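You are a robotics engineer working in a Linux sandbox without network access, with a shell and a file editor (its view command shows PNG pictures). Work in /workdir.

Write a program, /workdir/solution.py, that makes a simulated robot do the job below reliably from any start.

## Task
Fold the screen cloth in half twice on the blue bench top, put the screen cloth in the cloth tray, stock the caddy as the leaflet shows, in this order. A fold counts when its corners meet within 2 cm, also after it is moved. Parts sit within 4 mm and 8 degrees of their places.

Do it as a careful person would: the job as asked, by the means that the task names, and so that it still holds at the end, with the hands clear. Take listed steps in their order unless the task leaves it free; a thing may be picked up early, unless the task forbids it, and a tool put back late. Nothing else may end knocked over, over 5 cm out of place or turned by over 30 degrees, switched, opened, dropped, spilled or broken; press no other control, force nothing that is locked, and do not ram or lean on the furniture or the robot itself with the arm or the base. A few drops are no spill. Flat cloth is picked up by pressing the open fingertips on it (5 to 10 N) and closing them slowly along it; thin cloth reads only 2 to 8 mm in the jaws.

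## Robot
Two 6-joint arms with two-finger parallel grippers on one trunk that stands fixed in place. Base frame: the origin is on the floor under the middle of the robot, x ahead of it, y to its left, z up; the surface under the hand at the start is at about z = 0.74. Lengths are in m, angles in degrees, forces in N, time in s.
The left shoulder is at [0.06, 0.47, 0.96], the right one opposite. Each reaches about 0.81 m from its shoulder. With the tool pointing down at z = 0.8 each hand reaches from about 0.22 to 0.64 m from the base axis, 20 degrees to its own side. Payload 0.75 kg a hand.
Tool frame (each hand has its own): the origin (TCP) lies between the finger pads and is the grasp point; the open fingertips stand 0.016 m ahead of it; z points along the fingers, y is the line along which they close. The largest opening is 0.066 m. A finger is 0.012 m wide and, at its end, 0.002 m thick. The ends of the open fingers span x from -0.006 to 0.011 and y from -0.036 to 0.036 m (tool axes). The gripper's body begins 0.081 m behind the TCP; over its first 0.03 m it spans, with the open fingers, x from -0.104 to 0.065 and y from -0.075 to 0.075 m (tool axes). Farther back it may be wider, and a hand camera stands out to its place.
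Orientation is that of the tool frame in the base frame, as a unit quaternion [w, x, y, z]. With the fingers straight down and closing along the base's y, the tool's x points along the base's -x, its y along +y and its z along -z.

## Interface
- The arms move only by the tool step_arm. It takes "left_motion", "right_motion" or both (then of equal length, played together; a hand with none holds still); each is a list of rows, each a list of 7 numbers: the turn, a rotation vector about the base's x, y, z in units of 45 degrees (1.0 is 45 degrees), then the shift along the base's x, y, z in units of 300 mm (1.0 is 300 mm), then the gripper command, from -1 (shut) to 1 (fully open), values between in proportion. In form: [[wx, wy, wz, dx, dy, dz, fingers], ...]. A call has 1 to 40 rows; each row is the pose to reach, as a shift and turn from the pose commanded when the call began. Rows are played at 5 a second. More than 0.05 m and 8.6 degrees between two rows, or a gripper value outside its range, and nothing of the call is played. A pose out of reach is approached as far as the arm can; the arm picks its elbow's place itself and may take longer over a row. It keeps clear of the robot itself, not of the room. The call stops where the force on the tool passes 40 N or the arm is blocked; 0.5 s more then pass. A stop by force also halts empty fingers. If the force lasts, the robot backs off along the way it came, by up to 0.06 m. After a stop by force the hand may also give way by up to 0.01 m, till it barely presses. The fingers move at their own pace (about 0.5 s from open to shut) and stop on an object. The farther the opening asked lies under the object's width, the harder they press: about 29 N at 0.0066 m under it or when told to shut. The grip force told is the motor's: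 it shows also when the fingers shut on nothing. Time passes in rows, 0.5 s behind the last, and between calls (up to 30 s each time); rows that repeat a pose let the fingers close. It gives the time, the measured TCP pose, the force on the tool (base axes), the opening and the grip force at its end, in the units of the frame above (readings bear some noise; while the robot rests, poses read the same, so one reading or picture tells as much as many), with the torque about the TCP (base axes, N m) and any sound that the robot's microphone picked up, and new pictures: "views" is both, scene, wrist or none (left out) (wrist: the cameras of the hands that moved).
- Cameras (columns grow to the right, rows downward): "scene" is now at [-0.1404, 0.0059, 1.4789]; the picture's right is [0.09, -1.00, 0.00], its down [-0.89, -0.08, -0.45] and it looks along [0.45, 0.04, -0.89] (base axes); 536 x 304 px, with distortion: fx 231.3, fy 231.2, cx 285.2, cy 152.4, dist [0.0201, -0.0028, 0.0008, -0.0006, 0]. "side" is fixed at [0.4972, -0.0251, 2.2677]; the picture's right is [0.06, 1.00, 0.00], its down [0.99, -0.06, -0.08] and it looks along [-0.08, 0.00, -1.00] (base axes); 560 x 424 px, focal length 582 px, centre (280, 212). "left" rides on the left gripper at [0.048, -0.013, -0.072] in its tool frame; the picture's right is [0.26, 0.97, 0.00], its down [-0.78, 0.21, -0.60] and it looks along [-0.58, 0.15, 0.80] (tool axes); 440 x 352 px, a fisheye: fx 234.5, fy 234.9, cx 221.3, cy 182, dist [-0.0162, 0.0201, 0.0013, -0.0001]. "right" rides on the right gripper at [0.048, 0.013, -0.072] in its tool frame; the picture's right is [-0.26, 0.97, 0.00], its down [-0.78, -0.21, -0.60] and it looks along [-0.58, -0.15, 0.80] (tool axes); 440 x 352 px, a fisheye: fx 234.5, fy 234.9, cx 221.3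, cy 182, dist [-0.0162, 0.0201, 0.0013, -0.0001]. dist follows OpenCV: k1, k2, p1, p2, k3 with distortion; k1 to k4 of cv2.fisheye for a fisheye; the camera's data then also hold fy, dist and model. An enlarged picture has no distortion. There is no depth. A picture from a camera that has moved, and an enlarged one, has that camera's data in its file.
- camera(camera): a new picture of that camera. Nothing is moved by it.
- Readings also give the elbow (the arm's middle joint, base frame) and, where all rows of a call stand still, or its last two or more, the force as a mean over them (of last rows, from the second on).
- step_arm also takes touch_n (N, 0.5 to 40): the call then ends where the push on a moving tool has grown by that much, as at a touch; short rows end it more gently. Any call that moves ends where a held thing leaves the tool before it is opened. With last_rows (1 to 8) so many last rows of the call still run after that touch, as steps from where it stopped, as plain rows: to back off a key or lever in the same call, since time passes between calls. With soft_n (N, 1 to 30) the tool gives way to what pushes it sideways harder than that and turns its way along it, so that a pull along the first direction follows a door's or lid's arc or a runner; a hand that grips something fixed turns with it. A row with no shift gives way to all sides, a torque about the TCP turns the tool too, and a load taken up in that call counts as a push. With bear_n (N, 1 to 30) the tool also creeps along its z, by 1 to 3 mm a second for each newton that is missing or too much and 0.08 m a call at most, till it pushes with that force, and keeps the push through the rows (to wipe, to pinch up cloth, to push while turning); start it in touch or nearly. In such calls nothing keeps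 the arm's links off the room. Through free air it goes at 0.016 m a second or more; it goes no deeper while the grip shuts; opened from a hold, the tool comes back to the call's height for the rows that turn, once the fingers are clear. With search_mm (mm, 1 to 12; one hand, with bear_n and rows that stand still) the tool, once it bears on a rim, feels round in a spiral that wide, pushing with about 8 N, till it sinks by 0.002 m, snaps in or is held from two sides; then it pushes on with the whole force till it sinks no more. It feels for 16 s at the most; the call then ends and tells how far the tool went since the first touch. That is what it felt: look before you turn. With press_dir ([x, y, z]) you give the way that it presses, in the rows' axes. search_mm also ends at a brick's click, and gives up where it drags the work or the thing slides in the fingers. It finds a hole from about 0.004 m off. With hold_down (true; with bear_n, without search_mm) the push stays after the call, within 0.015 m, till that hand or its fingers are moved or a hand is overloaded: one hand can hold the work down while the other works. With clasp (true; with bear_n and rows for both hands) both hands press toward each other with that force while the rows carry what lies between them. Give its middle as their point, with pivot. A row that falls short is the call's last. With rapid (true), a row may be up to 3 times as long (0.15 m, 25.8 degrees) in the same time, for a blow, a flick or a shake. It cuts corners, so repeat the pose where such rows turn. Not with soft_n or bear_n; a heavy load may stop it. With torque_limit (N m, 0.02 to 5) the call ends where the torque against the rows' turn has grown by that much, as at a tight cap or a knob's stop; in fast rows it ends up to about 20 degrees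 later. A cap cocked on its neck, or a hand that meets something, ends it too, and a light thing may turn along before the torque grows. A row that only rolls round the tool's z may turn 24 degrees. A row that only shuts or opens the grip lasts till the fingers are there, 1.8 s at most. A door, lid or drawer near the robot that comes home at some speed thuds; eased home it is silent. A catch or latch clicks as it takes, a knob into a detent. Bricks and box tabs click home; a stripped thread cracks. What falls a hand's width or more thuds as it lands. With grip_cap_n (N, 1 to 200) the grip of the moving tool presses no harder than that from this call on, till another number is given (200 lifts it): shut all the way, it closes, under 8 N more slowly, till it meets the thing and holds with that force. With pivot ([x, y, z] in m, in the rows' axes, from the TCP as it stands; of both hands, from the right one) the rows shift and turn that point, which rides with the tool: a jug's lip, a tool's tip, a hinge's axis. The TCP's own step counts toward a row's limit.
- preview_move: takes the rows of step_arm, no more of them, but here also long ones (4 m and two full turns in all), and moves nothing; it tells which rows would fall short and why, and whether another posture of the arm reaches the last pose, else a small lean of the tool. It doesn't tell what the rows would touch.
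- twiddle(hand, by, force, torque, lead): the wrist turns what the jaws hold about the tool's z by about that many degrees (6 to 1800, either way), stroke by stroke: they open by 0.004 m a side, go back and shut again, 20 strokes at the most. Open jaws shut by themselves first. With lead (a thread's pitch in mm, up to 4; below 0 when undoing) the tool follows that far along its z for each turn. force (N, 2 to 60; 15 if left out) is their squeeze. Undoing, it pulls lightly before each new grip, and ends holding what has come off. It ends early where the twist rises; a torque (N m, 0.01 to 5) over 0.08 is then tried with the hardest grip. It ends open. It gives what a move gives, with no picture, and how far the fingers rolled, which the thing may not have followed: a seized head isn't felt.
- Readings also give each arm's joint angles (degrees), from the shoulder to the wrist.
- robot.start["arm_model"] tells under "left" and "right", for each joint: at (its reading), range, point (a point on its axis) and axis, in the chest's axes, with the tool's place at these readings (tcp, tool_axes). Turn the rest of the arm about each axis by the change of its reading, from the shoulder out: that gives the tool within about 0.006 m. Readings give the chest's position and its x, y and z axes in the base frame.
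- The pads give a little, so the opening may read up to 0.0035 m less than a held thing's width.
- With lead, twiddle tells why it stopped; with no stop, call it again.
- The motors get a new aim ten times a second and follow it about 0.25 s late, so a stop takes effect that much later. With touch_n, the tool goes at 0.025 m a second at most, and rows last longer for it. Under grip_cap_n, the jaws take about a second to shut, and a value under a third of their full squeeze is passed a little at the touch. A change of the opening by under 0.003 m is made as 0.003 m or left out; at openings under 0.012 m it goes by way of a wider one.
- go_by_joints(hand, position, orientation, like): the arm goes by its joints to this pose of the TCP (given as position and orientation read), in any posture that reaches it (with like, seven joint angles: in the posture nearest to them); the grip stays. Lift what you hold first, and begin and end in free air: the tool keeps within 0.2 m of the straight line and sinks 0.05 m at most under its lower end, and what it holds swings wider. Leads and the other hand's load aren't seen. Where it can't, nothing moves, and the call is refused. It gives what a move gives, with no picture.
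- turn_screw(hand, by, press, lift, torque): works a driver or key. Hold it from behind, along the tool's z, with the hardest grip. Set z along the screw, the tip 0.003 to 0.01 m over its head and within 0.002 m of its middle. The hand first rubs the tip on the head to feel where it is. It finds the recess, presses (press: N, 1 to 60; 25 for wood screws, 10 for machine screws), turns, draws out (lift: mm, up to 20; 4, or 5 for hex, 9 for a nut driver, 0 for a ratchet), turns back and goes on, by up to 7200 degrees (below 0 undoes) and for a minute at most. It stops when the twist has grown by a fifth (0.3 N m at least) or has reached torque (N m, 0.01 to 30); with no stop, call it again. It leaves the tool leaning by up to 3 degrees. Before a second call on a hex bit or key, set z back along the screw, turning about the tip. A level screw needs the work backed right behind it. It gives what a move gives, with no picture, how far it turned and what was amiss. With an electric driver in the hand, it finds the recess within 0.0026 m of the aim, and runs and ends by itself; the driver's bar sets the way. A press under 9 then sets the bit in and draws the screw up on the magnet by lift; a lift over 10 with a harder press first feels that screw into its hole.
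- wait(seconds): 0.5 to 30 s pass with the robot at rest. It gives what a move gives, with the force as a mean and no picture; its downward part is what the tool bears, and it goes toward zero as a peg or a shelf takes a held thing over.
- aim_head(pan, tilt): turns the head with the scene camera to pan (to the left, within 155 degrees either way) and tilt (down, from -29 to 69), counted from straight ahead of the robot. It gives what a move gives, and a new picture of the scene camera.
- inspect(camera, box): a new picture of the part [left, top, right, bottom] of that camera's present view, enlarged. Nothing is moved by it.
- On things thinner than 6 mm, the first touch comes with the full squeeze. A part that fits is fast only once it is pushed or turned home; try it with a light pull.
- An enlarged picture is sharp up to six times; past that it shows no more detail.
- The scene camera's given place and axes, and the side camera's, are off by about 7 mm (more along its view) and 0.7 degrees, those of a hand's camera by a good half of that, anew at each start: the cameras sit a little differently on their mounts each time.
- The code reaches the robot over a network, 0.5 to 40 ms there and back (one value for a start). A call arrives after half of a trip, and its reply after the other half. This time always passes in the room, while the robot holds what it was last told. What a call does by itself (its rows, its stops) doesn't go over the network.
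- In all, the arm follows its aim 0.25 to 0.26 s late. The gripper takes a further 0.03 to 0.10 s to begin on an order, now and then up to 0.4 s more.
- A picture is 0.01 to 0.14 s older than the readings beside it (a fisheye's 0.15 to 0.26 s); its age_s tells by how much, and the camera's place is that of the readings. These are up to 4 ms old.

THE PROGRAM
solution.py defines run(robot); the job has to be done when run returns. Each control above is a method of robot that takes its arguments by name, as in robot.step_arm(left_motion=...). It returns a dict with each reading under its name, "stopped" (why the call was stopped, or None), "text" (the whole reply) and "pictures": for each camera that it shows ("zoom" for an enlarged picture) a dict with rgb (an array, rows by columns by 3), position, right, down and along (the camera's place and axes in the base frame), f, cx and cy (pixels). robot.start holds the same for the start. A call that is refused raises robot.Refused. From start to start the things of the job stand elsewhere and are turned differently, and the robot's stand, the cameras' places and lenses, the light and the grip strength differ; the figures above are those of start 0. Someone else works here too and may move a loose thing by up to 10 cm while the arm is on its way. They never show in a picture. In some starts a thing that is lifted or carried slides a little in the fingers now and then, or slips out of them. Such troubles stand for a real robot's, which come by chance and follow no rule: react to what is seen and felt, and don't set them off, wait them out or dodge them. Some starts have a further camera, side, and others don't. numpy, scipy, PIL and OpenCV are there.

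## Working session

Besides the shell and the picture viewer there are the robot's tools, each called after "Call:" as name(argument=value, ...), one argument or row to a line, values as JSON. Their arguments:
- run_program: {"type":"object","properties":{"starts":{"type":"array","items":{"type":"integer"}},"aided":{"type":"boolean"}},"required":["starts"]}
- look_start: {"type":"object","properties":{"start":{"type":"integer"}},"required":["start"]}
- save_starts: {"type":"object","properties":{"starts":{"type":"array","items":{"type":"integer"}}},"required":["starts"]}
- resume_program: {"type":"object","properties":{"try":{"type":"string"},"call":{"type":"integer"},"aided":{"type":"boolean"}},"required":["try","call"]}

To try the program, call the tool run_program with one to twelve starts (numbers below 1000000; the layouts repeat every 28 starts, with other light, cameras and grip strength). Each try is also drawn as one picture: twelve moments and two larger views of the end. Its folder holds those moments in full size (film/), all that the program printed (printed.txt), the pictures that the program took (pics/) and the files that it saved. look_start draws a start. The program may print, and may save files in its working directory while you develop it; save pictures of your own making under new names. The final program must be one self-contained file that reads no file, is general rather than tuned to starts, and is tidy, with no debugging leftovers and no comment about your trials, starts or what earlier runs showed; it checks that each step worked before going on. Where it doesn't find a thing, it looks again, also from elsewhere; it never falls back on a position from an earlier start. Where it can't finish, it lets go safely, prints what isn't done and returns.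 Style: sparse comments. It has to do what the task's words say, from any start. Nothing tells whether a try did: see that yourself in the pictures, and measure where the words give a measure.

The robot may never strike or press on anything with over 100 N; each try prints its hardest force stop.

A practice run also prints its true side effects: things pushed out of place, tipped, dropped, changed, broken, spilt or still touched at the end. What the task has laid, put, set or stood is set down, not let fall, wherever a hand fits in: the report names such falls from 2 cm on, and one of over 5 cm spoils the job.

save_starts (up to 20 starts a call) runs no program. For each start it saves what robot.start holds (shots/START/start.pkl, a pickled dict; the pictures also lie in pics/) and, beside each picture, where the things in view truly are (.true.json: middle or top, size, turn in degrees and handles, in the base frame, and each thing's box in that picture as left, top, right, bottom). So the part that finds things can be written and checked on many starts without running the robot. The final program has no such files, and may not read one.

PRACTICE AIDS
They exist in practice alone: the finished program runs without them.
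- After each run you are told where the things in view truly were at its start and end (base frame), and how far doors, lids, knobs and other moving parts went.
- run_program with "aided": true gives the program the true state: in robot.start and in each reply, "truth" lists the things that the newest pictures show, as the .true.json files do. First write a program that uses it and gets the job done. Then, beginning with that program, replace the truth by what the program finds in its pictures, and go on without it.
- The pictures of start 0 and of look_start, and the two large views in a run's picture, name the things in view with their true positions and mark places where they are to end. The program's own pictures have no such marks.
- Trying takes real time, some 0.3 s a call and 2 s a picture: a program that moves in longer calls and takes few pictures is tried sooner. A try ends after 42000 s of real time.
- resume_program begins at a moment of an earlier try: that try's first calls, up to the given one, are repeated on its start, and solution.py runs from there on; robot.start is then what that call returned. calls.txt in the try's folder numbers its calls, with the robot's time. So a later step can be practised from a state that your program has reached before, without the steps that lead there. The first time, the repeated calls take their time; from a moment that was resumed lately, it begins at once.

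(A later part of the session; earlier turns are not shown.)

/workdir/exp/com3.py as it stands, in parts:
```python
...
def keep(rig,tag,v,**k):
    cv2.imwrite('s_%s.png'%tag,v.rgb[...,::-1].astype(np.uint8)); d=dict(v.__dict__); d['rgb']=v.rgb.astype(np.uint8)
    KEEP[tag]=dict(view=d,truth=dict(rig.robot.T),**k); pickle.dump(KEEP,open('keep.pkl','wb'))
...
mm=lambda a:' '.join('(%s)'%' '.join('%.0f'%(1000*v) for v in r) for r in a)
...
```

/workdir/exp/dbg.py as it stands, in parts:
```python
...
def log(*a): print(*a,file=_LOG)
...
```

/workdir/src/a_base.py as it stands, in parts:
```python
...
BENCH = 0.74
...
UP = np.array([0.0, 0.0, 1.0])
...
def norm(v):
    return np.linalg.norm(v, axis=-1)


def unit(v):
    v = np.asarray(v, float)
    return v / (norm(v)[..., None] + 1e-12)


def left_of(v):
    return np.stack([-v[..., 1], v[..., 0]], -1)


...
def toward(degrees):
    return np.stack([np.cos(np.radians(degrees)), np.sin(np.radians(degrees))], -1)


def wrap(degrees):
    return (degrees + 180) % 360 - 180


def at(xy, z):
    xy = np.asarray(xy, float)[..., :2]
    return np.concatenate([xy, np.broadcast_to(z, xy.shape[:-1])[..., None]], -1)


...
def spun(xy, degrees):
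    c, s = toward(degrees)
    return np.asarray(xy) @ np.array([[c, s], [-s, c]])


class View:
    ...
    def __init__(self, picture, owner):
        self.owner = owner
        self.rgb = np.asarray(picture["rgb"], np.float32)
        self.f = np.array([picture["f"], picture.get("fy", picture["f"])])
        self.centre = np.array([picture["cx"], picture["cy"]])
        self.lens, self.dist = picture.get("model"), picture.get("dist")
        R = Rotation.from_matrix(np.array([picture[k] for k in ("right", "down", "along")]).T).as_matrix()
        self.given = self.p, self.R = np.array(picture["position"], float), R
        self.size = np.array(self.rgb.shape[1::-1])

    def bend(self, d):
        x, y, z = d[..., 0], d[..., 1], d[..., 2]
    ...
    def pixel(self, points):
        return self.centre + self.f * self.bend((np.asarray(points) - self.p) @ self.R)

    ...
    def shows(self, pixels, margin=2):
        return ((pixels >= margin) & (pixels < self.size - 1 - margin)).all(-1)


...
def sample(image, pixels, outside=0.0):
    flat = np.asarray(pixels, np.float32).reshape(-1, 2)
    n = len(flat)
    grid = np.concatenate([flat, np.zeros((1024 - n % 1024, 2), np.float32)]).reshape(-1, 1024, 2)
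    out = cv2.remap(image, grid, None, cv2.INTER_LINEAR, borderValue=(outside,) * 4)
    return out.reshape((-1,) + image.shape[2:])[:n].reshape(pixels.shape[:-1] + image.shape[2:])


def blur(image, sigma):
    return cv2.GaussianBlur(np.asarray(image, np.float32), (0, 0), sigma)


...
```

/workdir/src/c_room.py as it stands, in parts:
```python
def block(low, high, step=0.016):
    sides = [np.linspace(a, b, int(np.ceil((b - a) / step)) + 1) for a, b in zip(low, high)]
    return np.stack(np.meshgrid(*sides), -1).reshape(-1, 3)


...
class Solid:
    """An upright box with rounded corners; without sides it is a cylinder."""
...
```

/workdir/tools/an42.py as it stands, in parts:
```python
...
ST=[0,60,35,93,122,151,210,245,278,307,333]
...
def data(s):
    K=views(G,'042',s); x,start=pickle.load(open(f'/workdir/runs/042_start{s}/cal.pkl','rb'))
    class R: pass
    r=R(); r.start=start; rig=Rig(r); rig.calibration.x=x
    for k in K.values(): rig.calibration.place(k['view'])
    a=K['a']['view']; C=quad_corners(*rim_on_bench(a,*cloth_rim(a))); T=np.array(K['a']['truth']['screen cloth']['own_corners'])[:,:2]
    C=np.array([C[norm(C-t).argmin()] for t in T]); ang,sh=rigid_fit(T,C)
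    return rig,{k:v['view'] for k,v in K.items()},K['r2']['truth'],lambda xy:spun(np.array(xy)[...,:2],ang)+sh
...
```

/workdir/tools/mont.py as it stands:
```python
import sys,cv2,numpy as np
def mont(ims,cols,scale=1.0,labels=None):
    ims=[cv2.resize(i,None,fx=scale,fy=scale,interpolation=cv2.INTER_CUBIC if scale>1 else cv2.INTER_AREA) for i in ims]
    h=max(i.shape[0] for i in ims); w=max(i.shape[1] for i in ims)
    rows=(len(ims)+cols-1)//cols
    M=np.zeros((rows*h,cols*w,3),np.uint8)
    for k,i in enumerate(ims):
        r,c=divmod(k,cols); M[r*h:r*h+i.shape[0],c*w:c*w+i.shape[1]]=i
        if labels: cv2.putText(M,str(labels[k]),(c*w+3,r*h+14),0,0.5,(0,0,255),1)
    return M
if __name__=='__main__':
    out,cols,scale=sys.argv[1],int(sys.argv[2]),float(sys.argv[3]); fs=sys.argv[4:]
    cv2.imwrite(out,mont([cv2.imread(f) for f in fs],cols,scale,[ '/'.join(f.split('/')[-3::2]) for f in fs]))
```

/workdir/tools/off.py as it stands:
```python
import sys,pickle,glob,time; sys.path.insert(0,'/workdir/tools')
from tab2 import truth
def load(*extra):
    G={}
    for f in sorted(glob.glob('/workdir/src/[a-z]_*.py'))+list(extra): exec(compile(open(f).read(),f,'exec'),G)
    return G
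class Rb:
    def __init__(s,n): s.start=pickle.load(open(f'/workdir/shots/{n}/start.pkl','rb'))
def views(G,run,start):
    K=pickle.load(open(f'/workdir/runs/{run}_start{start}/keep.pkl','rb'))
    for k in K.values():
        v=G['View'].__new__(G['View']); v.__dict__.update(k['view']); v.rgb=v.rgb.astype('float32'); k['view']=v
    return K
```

```bash
cd /workdir; python3 - <<'EOF'
import sys; sys.path.insert(0,'/workdir/tools')
import glob,pickle,numpy as np
from off import *
G=load()
seen=set()
for f in sorted(glob.glob('runs/0[34]*_start*/keep.pkl')):
    s=int(f.split('start')[1].split('/')[0])%28
    if s in seen: continue
    K=pickle.load(open(f,'rb')); T=list(K.values())[-1]['truth']
    if 'leaflet' in T:
        seen.add(s); l=T['leaflet']; c=T['cleaning caddy']; print(s,l['centre'],l['size'],l['yaw'],l['tilt'],l['foot_top_z'],c['centre'][:2])
print({k:v for k,v in T.items() if 'tray' in k})
EOF
python3 tools/mont.py v/m.png 4 0.75 runs/007_start2/pics/0{03,04,05,06,07,08,09,10,11,12,16,17}_zoom.png
```

```text
1 [0.777, -0.223, 0.873] [0.42, 0.193, 0.265] -90.0 0 [0.74, 1.005] [0.59, -0.249]
2 [0.817, -0.284, 0.873] [0.42, 0.193, 0.265] -89.0 0 [0.74, 1.005] [0.577, -0.279]
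3 [0.792, -0.257, 0.873] [0.42, 0.193, 0.265] -87.0 0 [0.74, 1.005] [0.546, -0.325]
7 [0.755, -0.314, 0.873] [0.42, 0.193, 0.265] -88.0 0 [0.74, 1.005] [0.491, -0.402]
9 [0.771, -0.227, 0.873] [0.42, 0.193, 0.265] -97.0 0 [0.74, 1.005] [0.507, -0.409]
10 [0.79, -0.144, 0.873] [0.42, 0.193, 0.265] -86.0 0 [0.74, 1.005] [0.546, -0.3]
12 [0.711, -0.136, 0.873] [0.42, 0.193, 0.265] -91.0 0 [0.74, 1.005] [0.508, -0.132]
15 [0.766, -0.265, 0.873] [0.42, 0.193, 0.265] -90.0 0 [0.74, 1.005] [0.585, -0.282]
17 [0.758, -0.189, 0.873] [0.42, 0.193, 0.265] -93.0 0 [0.74, 1.005] [0.518, -0.411]
19 [0.774, -0.225, 0.873] [0.42, 0.193, 0.265] -90.0 0 [0.74, 1.005] [0.554, -0.308]
26 [0.85, -0.25, 0.873] [0.42, 0.193, 0.265] -88.0 0 [0.74, 1.005] [0.604, -0.38]
27 [0.713, -0.184, 0.873] [0.42, 0.193, 0.265] -84.0 0 [0.74, 1.005] [0.486, -0.272]
20 [0.695, -0.257, 0.873] [0.42, 0.193, 0.265] -85.0 0 [0.74, 1.005] [0.467, -0.262]
24 [0.778, -0.218, 0.873] [0.42, 0.193, 0.265] -95.0 0 [0.74, 1.005] [0.517, -0.223]
0 [0.813, -0.264, 0.873] [0.42, 0.193, 0.265] -88.0 0 [0.74, 1.005] [0.556, -0.33]
11 [0.702, -0.072, 0.873] [0.42, 0.193, 0.265] -94.0 0 [0.74, 1.005] [0.422, -0.049]
14 [0.724, -0.099, 0.873] [0.42, 0.193, 0.265] -86.0 0 [0.74, 1.005] [0.511, -0.208]
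21 [0.728, -0.11, 0.873] [0.42, 0.193, 0.265] -92.0 0 [0.74, 1.005] [0.525, -0.125]
25 [0.746, -0.27, 0.873] [0.42, 0.193, 0.265] -92.0 0 [0.74, 1.005] [0.483, -0.249]
4 [0.702, -0.089, 0.873] [0.42, 0.193, 0.265] -78.0 0 [0.74, 1.005] [0.465, -0.237]
{'cloth tray inside': {'name': 'cloth tray inside', 'top': [0.385, 0.46, 0.744], 'size': [0.212, 0.212], 'yaw': -90.0}, 'cloth tray': {'name': 'cloth tray', 'centre': [0.385, 0.46, 0.752], 'size': [0.22, 0.22, 0.025], 'yaw': -90.0, 'tilt': 0, 'foot_top_z': [0.74, 0.765]}}
```

View /workdir/v/m.png

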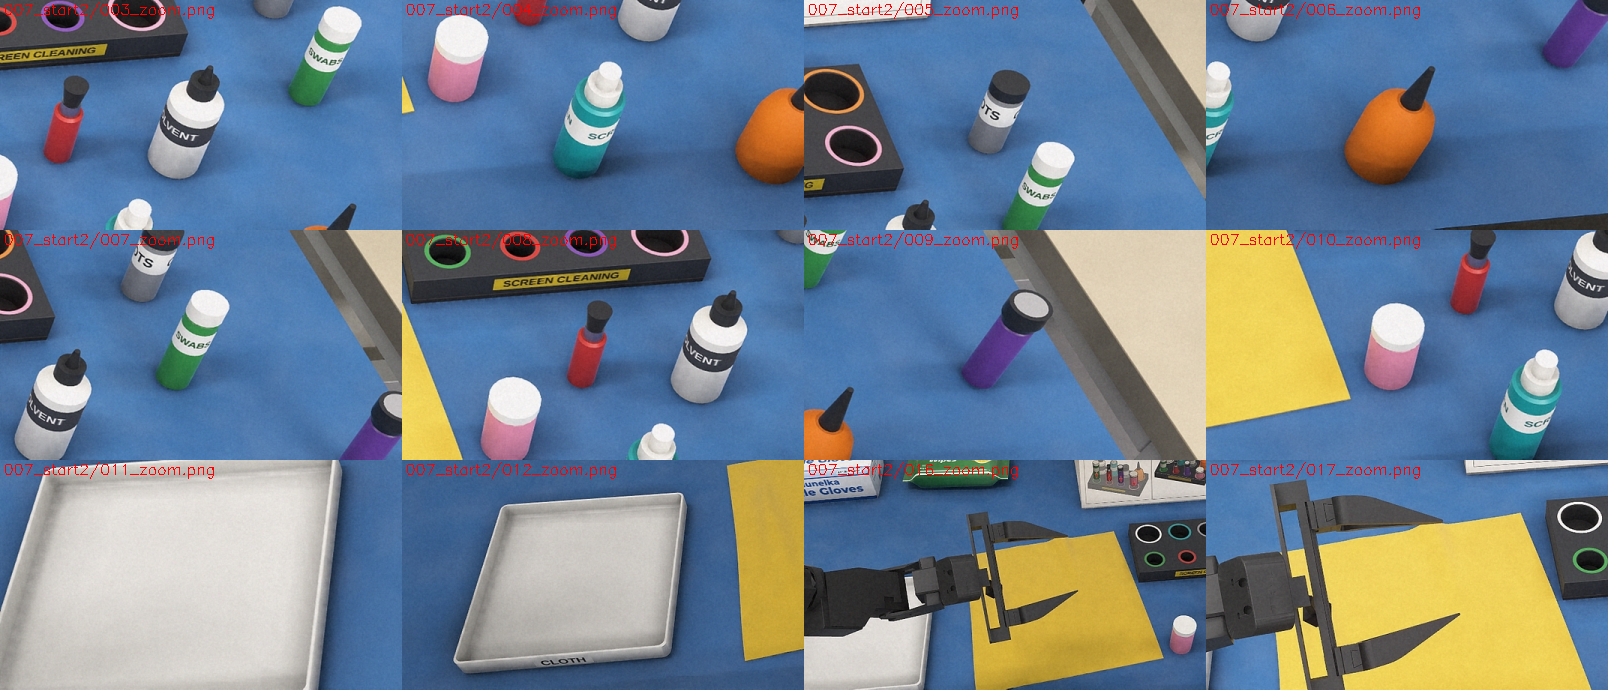

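```bash
cd /workdir; cat > src/c_things.py <<'EOF'


# Log red over green, log blue over green, log brightness over the bench's; their spreads; a match's worth.
SHADES = {"bench": (-0.43, 0.34, -0.1, 0.11, 0.1, 0.45, 1.0), "black": (0.0, 0.03, -0.9, 0.08, 0.08, 0.33, 0.5),
          "grey": (-0.04, 0.06, -0.35, 0.08, 0.08, 0.45, 0.6), "white": (-0.02, 0.0, 0.25, 0.08, 0.07, 0.42, 0.8),
          "teal": (-1.05, 0.05, -0.2, 0.3, 0.1, 0.6, 1.0), "green": (-0.76, -0.42, -0.4, 0.2, 0.2, 0.6, 1.0),
          "orange": (0.6, -0.85, 0.1, 0.13, 0.25, 0.6, 1.0), "pink": (0.38, 0.18, 0.1, 0.13, 0.09, 0.55, 1.0),
          "purple": (0.32, 0.7, -0.2, 0.17, 0.17, 0.6, 1.0), "red": (0.95, 0.1, -0.1, 0.25, 0.14, 0.6, 1.0)}
CADDY_TOP = BENCH + 0.0288
RING = 0.0045
ROUND = toward(np.arange(0, 360, 11.25))


def tones(rgb):
    r, g, b = np.moveaxis(np.log(rgb + 12), -1, 0)
    return np.stack([r - g, b - g, np.maximum(np.maximum(r, g), b)], -1)


def likeness(view, shade):
    """How well each pixel shows a shade, from 0 to 1."""
    if not view.likeness:
        seen = tones(blur(view.rgb, 0.6))
        bench = (np.abs(seen[..., :2] - SHADES["bench"][:2]) < 0.13).all(-1)
        seen[..., 2] -= np.median(seen[bench, 2]) if bench.mean() > 0.03 else np.log(135)
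        for name, s in SHADES.items():
            view.likeness[name] = np.exp(-0.5 * (((seen - s[:3]) / s[3:6]) ** 2).sum(-1) ** 1.5 / 3).astype(np.float32)
    return view.likeness[shade]


class Part:
    """A round thing: its hole in the caddy, where it is held, and its outline as height, radius, shade; all in mm."""

    def __init__(self, name, hole, hold, *outline):
        self.name, self.hole, self.hold, self.shade = name, np.array(hole) / 1000, hold / 1000, outline[0][2]
        self.levels, self.radii = np.array([point[:2] for point in outline]).T / 1000
        self.shades = [point[2] for point in outline]
        self.height, self.radius = self.levels[-1], self.radii[self.levels < 0.03].max()
        self.ring = self.radius + 0.0015 + RING / 2
        marks = []
        for k in range(1, len(outline)):
            (r0, r1), (z0, z1) = self.radii[k - 1:k + 1], self.levels[k - 1:k + 1]
            count = int(np.hypot(r1 - r0, z1 - z0) / 0.014) + 1
            for share in (np.arange(count) + 0.5) / count:
                r, z = r0 + (r1 - r0) * share, z0 + (z1 - z0) * share
                for c, s in toward(np.array([-52, 0, 52] + [130, -130] * int(r1 == 0))):
                    marks.append((self.shades[k], r * c, r * s, z, (z1 - z0) * c * r / count, (r0 - r1) * r / count))
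        for z in np.linspace(0.1, 0.9, 4) * self.height:
            marks += [("bench", 0, side * (self.width(z) / 2 + 0.004), z, 2e-5, 1e-5) for side in (-1, 1)]
        marks += [("bench", self.radius + 0.005, 0, 0, 3e-5, 3e-5), ("bench", -self.radii[-2] - 0.005, 0, self.height, 3e-5, 3e-5)]
        self.mark_shades, self.marks = np.array([m[0] for m in marks]), np.array([m[1:] for m in marks])

    def width(self, z):
        return 2 * np.interp(z, self.levels, self.radii)

    def evidence(self, view, feet, axis=UP):
        """How well a picture bears out that the part is there, from -1 to 1."""
        eye = unit(view.p - feet - axis * self.height / 2)
        side = unit(np.cross(axis, eye))
        basis = np.stack([np.cross(side, axis), side, np.broadcast_to(axis, side.shape)], -2)
        pixels = view.pixel(feet[..., None, :] + self.marks[:, :3] @ basis)
        weight = np.maximum((basis[..., ::2, :] * eye[..., None, :]).sum(-1) @ self.marks[:, 3:].T, 0)
        total = 0
        for shade in set(self.mark_shades):
            against = self.shade if shade == "bench" else "bench"
            vote = SHADES[shade][6] * likeness(view, shade) - SHADES[against][6] * likeness(view, against)
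            these = self.mark_shades == shade
            total = total + (sample(vote, pixels[..., these, :]) * weight[..., these]).sum(-1)
        return total / weight.sum(-1)

    def solids(self, xy):
        """The standing part as a stack of cylinders."""
        tops = [k for k in range(len(self.levels) - 1) if self.radii[k] > self.radii[k + 1:].max() + 0.002]
        return [Solid(xy, BENCH + self.levels[k + 1], radius=self.radii[k:].max() if k != tops[0] else self.radii.max()) for k in tops]


# In the leaflet's order.
PARTS = [
    Part("screen spray", (-28.9, 31), 66, (0, 16, "teal"), (43, 16, "teal"), (66, 16, "white"), (78.5, 16, "teal"),
         (81.5, 11, "teal"), (93, 11, "white"), (93, 7, "white"), (108, 7, "white"), (108, 0, "white")),
    Part("solvent bottle", (-88.2, 31), 58, (0, 19, "white"), (38.5, 19, "white"), (61, 19, "black"), (69, 19, "white"),
         (80, 10, "white"), (92.5, 10, "black"), (92.5, 5, "black"), (106, 2, "black"), (106, 0, "black")),
    Part("air blower", (86.65, 31), 46, (0, 22, "orange"), (42, 22, "orange"), (55, 18.5, "orange"), (64, 13, "orange"),
         (69, 7.5, "orange"), (108, 2, "black"), (108, 0, "black")),
    Part("finger cot tube", (25.4, 31), 58, (0, 14.5, "grey"), (32, 14.5, "grey"), (54.6, 14.5, "white"), (60, 14.5, "grey"),
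         (70, 15, "black"), (70, 0, "black")),
    Part("sticker tub", (86.65, -34.5), 50, (0, 17.5, "pink"), (49.4, 17.5, "pink"), (58, 18, "white"), (58, 0, "white")),
    Part("inspection torch", (25.4, -34.5), 78, (0, 11.5, "purple"), (64.5, 11.5, "purple"), (72, 14, "purple"), (84, 14, "black"),
         (84, 11, "black"), (84, 0, "white")),
    Part("lens brush", (-28.9, -34.5), 47, (0, 10.5, "red"), (49.6, 10.5, "red"), (52, 7.5, "red"), (62, 6.5, "grey"),
         (80, 9, "black"), (80, 0, "black")),
    Part("swab tube", (-88.2, -34.5), 72, (0, 13, "green"), (41, 13, "green"), (64, 13, "white"), (74, 13, "green"),
         (86, 13.5, "white"), (86, 0, "white"))]


def climb(score, start, steps, rounds=4):
    """The best place near a start, by grids that get finer."""
    grid = np.stack(np.meshgrid(*[np.arange(-2, 3)] * len(steps)), -1).reshape(-1, len(steps))
    for k in range(rounds):
        places = start + grid * steps / 2 ** k
        scores = score(places)
        start = places[scores.argmax()]
    return start, scores.max()


def find_standing(part, views, low, high, taken=()):
    """The likeliest place of a standing part between two corners, and how sure that is."""
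    def score(xy):
        free = np.all([norm(xy - other) > 0.022 for other in taken], axis=0)
        return np.mean([part.evidence(view, at(xy, BENCH)) for view in views], axis=0) - 2 * ~free
    places = block([*low, 0], [*high, 0], 0.007)[:, :2]
    best = places[np.argsort(-score(places))[:3]]
    return max((climb(score, xy, [0.003] * 2) for xy in best), key=lambda found: found[1])


def plan_view(image, view, low, high, z, step):
    """A picture redrawn on a level, rows along x and columns along y."""
    xy = np.stack(np.meshgrid(*[np.arange(a, b, step) for a, b in zip(low, high)], indexing="ij"), -1)
    return sample(image, view.pixel(at(xy, z))), xy


def find_caddy(views, low, high, step=0.002):
    """The caddy's middle and angle by its coloured rings, and how sure that is."""
    offsets = np.arange(-17, 18) * step
    distance, rings = np.hypot(*np.meshgrid(offsets, offsets)), []
    for part in PARTS:
        plans, xy = zip(*[plan_view(likeness(view, part.shade), view, low, high, CADDY_TOP, step) for view in views])
        on, off = np.abs(distance - part.ring) < 0.002, np.abs(np.abs(distance - part.ring) - 0.006) < 0.002
        rings.append(np.maximum(cv2.filter2D(np.mean(plans, axis=0), -1, on / on.sum() - off / off.sum()), 0))

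    def score(places):
        return np.mean([sample(blur(ring, 0.8), ((places[:, :2] + spun(part.hole, places[:, 2]) - low) / step)[:, ::-1])
                        for part, ring in zip(PARTS, rings)], axis=0)
    peaks = [(part, xy[0].reshape(-1, 2)[ring.argmax()]) for part, ring in zip(PARTS, rings)]
    angles = np.arange(0, 360, 1.5)
    places = np.vstack([np.c_[peak - spun(part.hole, angles), angles] for part, peak in peaks])
    return climb(score, places[score(places).argmax()], [0.002, 0.002, 1.0])
EOF
python3 - <<'EOF'
import re
s=open('/workdir/src/a_base.py').read()
s=s.replace('''    c, s = toward(degrees)
    return np.asarray(xy) @ np.array([[c, s], [-s, c]])''','''    xy, way = np.asarray(xy), toward(degrees)
    return xy[..., :1] * way + xy[..., 1:] * left_of(way)''')
s=s.replace('''        self.size = np.array(self.rgb.shape[1::-1])
''','''        self.size = np.array(self.rgb.shape[1::-1])
        self.likeness = {}
''')
open('/workdir/src/a_base.py','w').write(s)
s=open('/workdir/tools/off.py').read()
s=s.replace("k['view']=v","v.likeness={}; k['view']=v")
open('/workdir/tools/off.py','w').write(s)
s=open('/workdir/exp/com3.py').read()
s=s.replace("d['rgb']=v.rgb.astype(np.uint8)","d['rgb']=v.rgb.astype(np.uint8); d['likeness']={}")
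open('/workdir/exp/com3.py','w').write(s)
EOF
cat > tools/an42b.py <<'EOF'
from an42 import *
tags=sys.argv[1].split(',')
for s in ST:
    rig,V,T,to=data(s); W=[V[t] for t in tags]; t0=time.time(); out=[]
    for p in PARTS:
        xy,sc=find_standing(p,W,[0.17,-0.66],[0.7,0.1]); e=xy-to(T[p.name]['centre'])
        _,s2=find_standing(p,W,[0.17,-0.66],[0.7,0.1],[xy])
        out.append('%s%2.0f %.2f/%.2f'%('!' if norm(e)>0.008 else ' ',norm(e)*1000,sc,s2))
    t1=time.time(); c,sc=find_caddy(W,np.array([0.25,-0.66]),[0.76,0.14]); C=T['cleaning caddy']
    print('%3d'%s,'|'.join(out),'cad %.0f %.1f %.2f'%(1000*norm(c[:2]-to(C['centre'])),wrap(c[2]-C['yaw']),sc),'%.1f %.1f'%(t1-t0,time.time()-t1))
EOF
cd tools; python3 an42b.py p0; python3 an42b.py r0;  python3 an42b.py p0,r0,r1
```

```text
  0   2 0.82/0.28|  4 0.60/0.27|  6 0.81/0.34|  2 0.52/0.40|  2 0.82/0.33|  2 0.68/0.20|  2 0.65/0.24|  1 0.84/0.35 cad 1 0.8 0.28 0.6 0.1
 60   2 0.79/0.30|!463 0.42/0.42|  6 0.81/0.49|  1 0.51/0.34|  2 0.61/0.34|  1 0.57/0.22|  3 0.65/0.24|  0 0.75/0.35 cad 0 1.1 0.30 0.8 0.1
 35   1 0.77/0.29|  2 0.49/0.43|  6 0.81/0.44|  1 0.52/0.40|  1 0.66/0.33|  3 0.59/0.19|  2 0.58/0.24|!540 0.34/0.33 cad 1 0.4 0.29 0.6 0.1
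 93   3 0.84/0.25|!329 0.43/0.43|  7 0.83/0.59|  3 0.49/0.38|  2 0.86/0.33|  3 0.73/0.25|  5 0.56/0.23|  3 0.79/0.35 cad 2 0.8 0.23 0.6 0.1
122   1 0.80/0.30|  2 0.60/0.42|  6 0.82/0.39|  2 0.57/0.37|  2 0.72/0.33|  1 0.73/0.26|  3 0.66/0.20|  1 0.77/0.37 cad 1 0.4 0.27 0.6 0.1
151   2 0.64/0.27|  1 0.59/0.41|  7 0.75/0.28|  2 0.51/0.40|  2 0.82/0.34|  3 0.73/0.21|  4 0.37/0.24|  0 0.67/0.32 cad 0 -0.2 0.33 0.7 0.1
210   2 0.75/0.28|  3 0.57/0.42|  5 0.80/0.37|!96 0.43/0.49|  4 0.88/0.35|  4 0.74/0.23|  3 0.42/0.22|!182 0.36/0.33 cad 1 0.6 0.31 0.6 0.1
245   2 0.81/0.27|  2 0.61/0.35|!14 0.60/0.28|  2 0.50/0.40|  3 0.62/0.31|  3 0.70/0.19|  3 0.62/0.23|  3 0.71/0.35 cad 2 -0.2 0.25 0.7 0.1
278   1 0.81/0.30|  2 0.63/0.31|  3 0.83/0.47|  1 0.59/0.39|  1 0.83/0.31|  2 0.71/0.36|  1 0.59/0.34|  3 0.71/0.31 cad 2 -1.0 0.21 0.6 0.1
307   4 0.63/0.30|  3 0.58/0.41|  6 0.82/0.50|  2 0.54/0.39|  4 0.54/0.33|  2 0.73/0.18|  3 0.63/0.23|  1 0.76/0.30 cad 1 -0.2 0.28 0.7 0.1
333   1 0.76/0.28|  2 0.51/0.44|  7 0.75/0.37|  1 0.57/0.39|  1 0.78/0.36|  1 0.75/0.27|  2 0.64/0.19|  0 0.74/0.35 cad 1 0.8 0.27 0.6 0.1
  0 !161 0.38/0.32|  3 0.52/0.48|!153 0.07/0.06|  3 0.53/0.36|  1 0.66/0.58|  2 0.54/0.46|  3 0.47/0.25|  2 0.73/0.63 cad 3 0.8 0.19 0.8 0.1
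 60 !423 0.26/0.24|  3 0.50/0.38|  3 0.56/0.19|  3 0.44/0.36|  1 0.56/0.40|  3 0.54/0.26|  4 0.53/0.21|  2 0.46/0.39 cad 2 0.1 0.15 0.8 0.1
 35   1 0.62/0.26|  7 0.46/0.39|  6 0.78/0.24|  2 0.52/0.32|  1 0.66/0.43|  3 0.34/0.28|  4 0.58/0.23|  0 0.46/0.40 cad 2 0.6 0.17 0.8 0.1
 93   3 0.39/0.37|!134 0.51/0.48|  7 0.76/0.59|!74 0.39/0.37|!201 0.48/0.37|!261 0.39/0.35|  2 0.47/0.26|!202 0.58/0.50 cad 2 0.1 0.19 0.9 0.1
122 !268 0.38/0.30|  1 0.58/0.46|  6 0.78/0.32|!77 0.39/0.35|  2 0.70/0.56|  1 0.62/0.45|  2 0.56/0.25|  2 0.67/0.61 cad 1 0.2 0.18 0.8 0.1
151   4 0.56/0.40|  4 0.51/0.50|!10 0.75/0.18|!221 0.42/0.36|!122 0.52/0.33|  6 0.62/0.41|  4 0.40/0.24|  7 0.59/0.34 cad 5 0.0 0.07 0.8 0.1
210   2 0.57/0.25|  2 0.52/0.39|  5 0.78/0.56|  2 0.42/0.38|  2 0.79/0.33|  4 0.53/0.22|  2 0.44/0.20|  3 0.50/0.37 cad 0 0.2 0.08 0.8 0.1
245   1 0.71/0.32|  1 0.55/0.41|!11 0.72/0.28|  2 0.45/0.39|  2 0.64/0.49|  3 0.53/0.29|  2 0.49/0.19|  4 0.48/0.34 cad 102 64.8 0.06 0.8 0.1
278   2 0.68/0.30|  1 0.55/0.41|  4 0.39/0.22|  4 0.42/0.40|!199 0.51/0.46|  1 0.65/0.34|!504 0.18/0.20|  4 0.54/0.48 cad 2 -1.0 0.14 0.8 0.1
307   2 0.49/0.23|  3 0.44/0.27|!414 0.08/0.07|  3 0.42/0.28|  4 0.30/0.23|  3 0.50/0.18|  5 0.53/0.17|  2 0.40/0.27 cad 2 -0.8 0.11 0.6 0.1
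333   1 0.49/0.31|  2 0.51/0.42|! 8 0.74/0.15|  1 0.46/0.40|  2 0.75/0.46|!212 0.36/0.34|  3 0.54/0.18|  1 0.54/0.46 cad 2 0.6 0.20 0.6 0.1
  0   2 0.39/0.19|  2 0.51/0.27|  6 0.46/0.22|  1 0.44/0.32|  2 0.49/0.30|  0 0.55/0.19|  3 0.38/0.20|  1 0.69/0.25 cad 2 0.4 0.20 2.3 0.2
 60   2 0.43/0.23|!467 0.37/0.35|  3 0.54/0.17|  1 0.44/0.30|  1 0.61/0.21|  0 0.38/0.17|  3 0.39/0.18|  1 0.40/0.27 cad 1 0.6 0.19 2.3 0.2
 35   1 0.68/0.25|  2 0.41/0.38|  4 0.67/0.15|  1 0.41/0.31|  1 0.44/0.26|  1 0.47/0.19|  3 0.53/0.18|  1 0.45/0.33 cad 2 0.4 0.21 2.3 0.2
 93   3 0.45/0.24|  4 0.50/0.38|  5 0.75/0.43|!185 0.33/0.32|  2 0.47/0.32|  4 0.48/0.21|  4 0.37/0.22|  4 0.59/0.27 cad 2 0.4 0.19 2.3 0.2
122   1 0.49/0.22|  1 0.44/0.30|  4 0.69/0.28|  1 0.40/0.30|  2 0.48/0.24|  1 0.63/0.21|  2 0.44/0.14|  1 0.68/0.27 cad 0 0.8 0.20 2.4 0.2
151   3 0.38/0.25|  4 0.50/0.38|  5 0.46/0.13|  5 0.38/0.31|  3 0.45/0.29|  4 0.60/0.23|  5 0.28/0.18|  3 0.37/0.30 cad 1 -0.1 0.13 2.3 0.2
210   2 0.45/0.21|  2 0.51/0.37|  3 0.51/0.23|  2 0.34/0.30|  2 0.80/0.28|  2 0.43/0.16|  3 0.31/0.16|  2 0.29/0.25 cad 1 0.5 0.17 2.0 0.2
245   1 0.49/0.19|  1 0.43/0.31|  4 0.39/0.16|  1 0.38/0.24|  2 0.41/0.18|  3 0.43/0.18|  3 0.40/0.15|  3 0.38/0.22 cad 1 -0.2 0.11 2.0 0.2
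278   1 0.69/0.21|  1 0.53/0.32|  3 0.64/0.26|  2 0.44/0.31|  2 0.53/0.29|  2 0.63/0.19|  3 0.34/0.17|  3 0.54/0.29 cad 1 -0.8 0.16 1.9 0.2
307   3 0.50/0.20|  3 0.48/0.27|  5 0.48/0.24|  2 0.43/0.27|  7 0.25/0.21|  3 0.42/0.12|  4 0.44/0.16|  2 0.46/0.23 cad 1 -0.2 0.16 1.9 0.2
333   1 0.42/0.26|!440 0.40/0.39|  3 0.67/0.20|  1 0.49/0.30|  1 0.50/0.24|  1 0.43/0.21|  2 0.53/0.20|  0 0.42/0.29 cad 1 1.0 0.20 1.8 0.2
```

```bash
cd /workdir; cat > tools/ov.py <<'EOF'
from off import *
import numpy as np, cv2
def overlay(G,v,p,foot,axis=np.array([0,0,1.]),S=5,size=260,draw=True):
    unit=G['unit']; c=v.pixel(foot+axis*p.height/2); eye=unit(v.p-foot); side=unit(np.cross(axis,eye)); fr=np.cross(side,axis)
    A=np.array([[S,0,size/2-S*c[0]],[0,S,size*0.7-S*c[1]]]); im=cv2.warpAffine(v.rgb,A,(size,int(size*1.4)),flags=cv2.INTER_CUBIC).clip(0,255).astype(np.uint8).copy()
    if draw:
      for z,r in zip(p.levels,p.radii):
        for a in np.radians(np.arange(-100,101,20)):
            q=v.pixel(foot+axis*z+r*(np.cos(a)*fr+np.sin(a)*side))@A[:,:2].T+A[:,2]; cv2.circle(im,tuple(np.round(q).astype(int).tolist()),1,(255,255,0),-1)
    return im
EOF
cat > tools/an42c.py <<'EOF'
from an42 import *
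from ov import overlay
rows=[]
for s in (122,278):
    rig,V,T,to=data(s); v=V['p0']
    rows.append(np.hstack([overlay(G,v,p,at(to(T[p.name]['centre']),0.74),S=5,size=200) for p in PARTS]))
ims=[]
for s in ST:
    rig,V,T,to=data(s); v=V['cad']
    for p in (PARTS[0],PARTS[2]):
        f=at(to(T[p.name]['centre']),0.74)
        if v.shows(v.pixel(f),25) and v.shows(v.pixel(f+[0,0,.1]),2): ims.append(overlay(G,v,p,f,S=3,size=200))
rows.append(np.hstack((ims+[ims[0]*0]*8)[:8]))
cv2.imwrite('../v/m.png',np.vstack(rows)[...,::-1])
EOF
cd tools; python3 an42c.py
```

```text
(no output)
```

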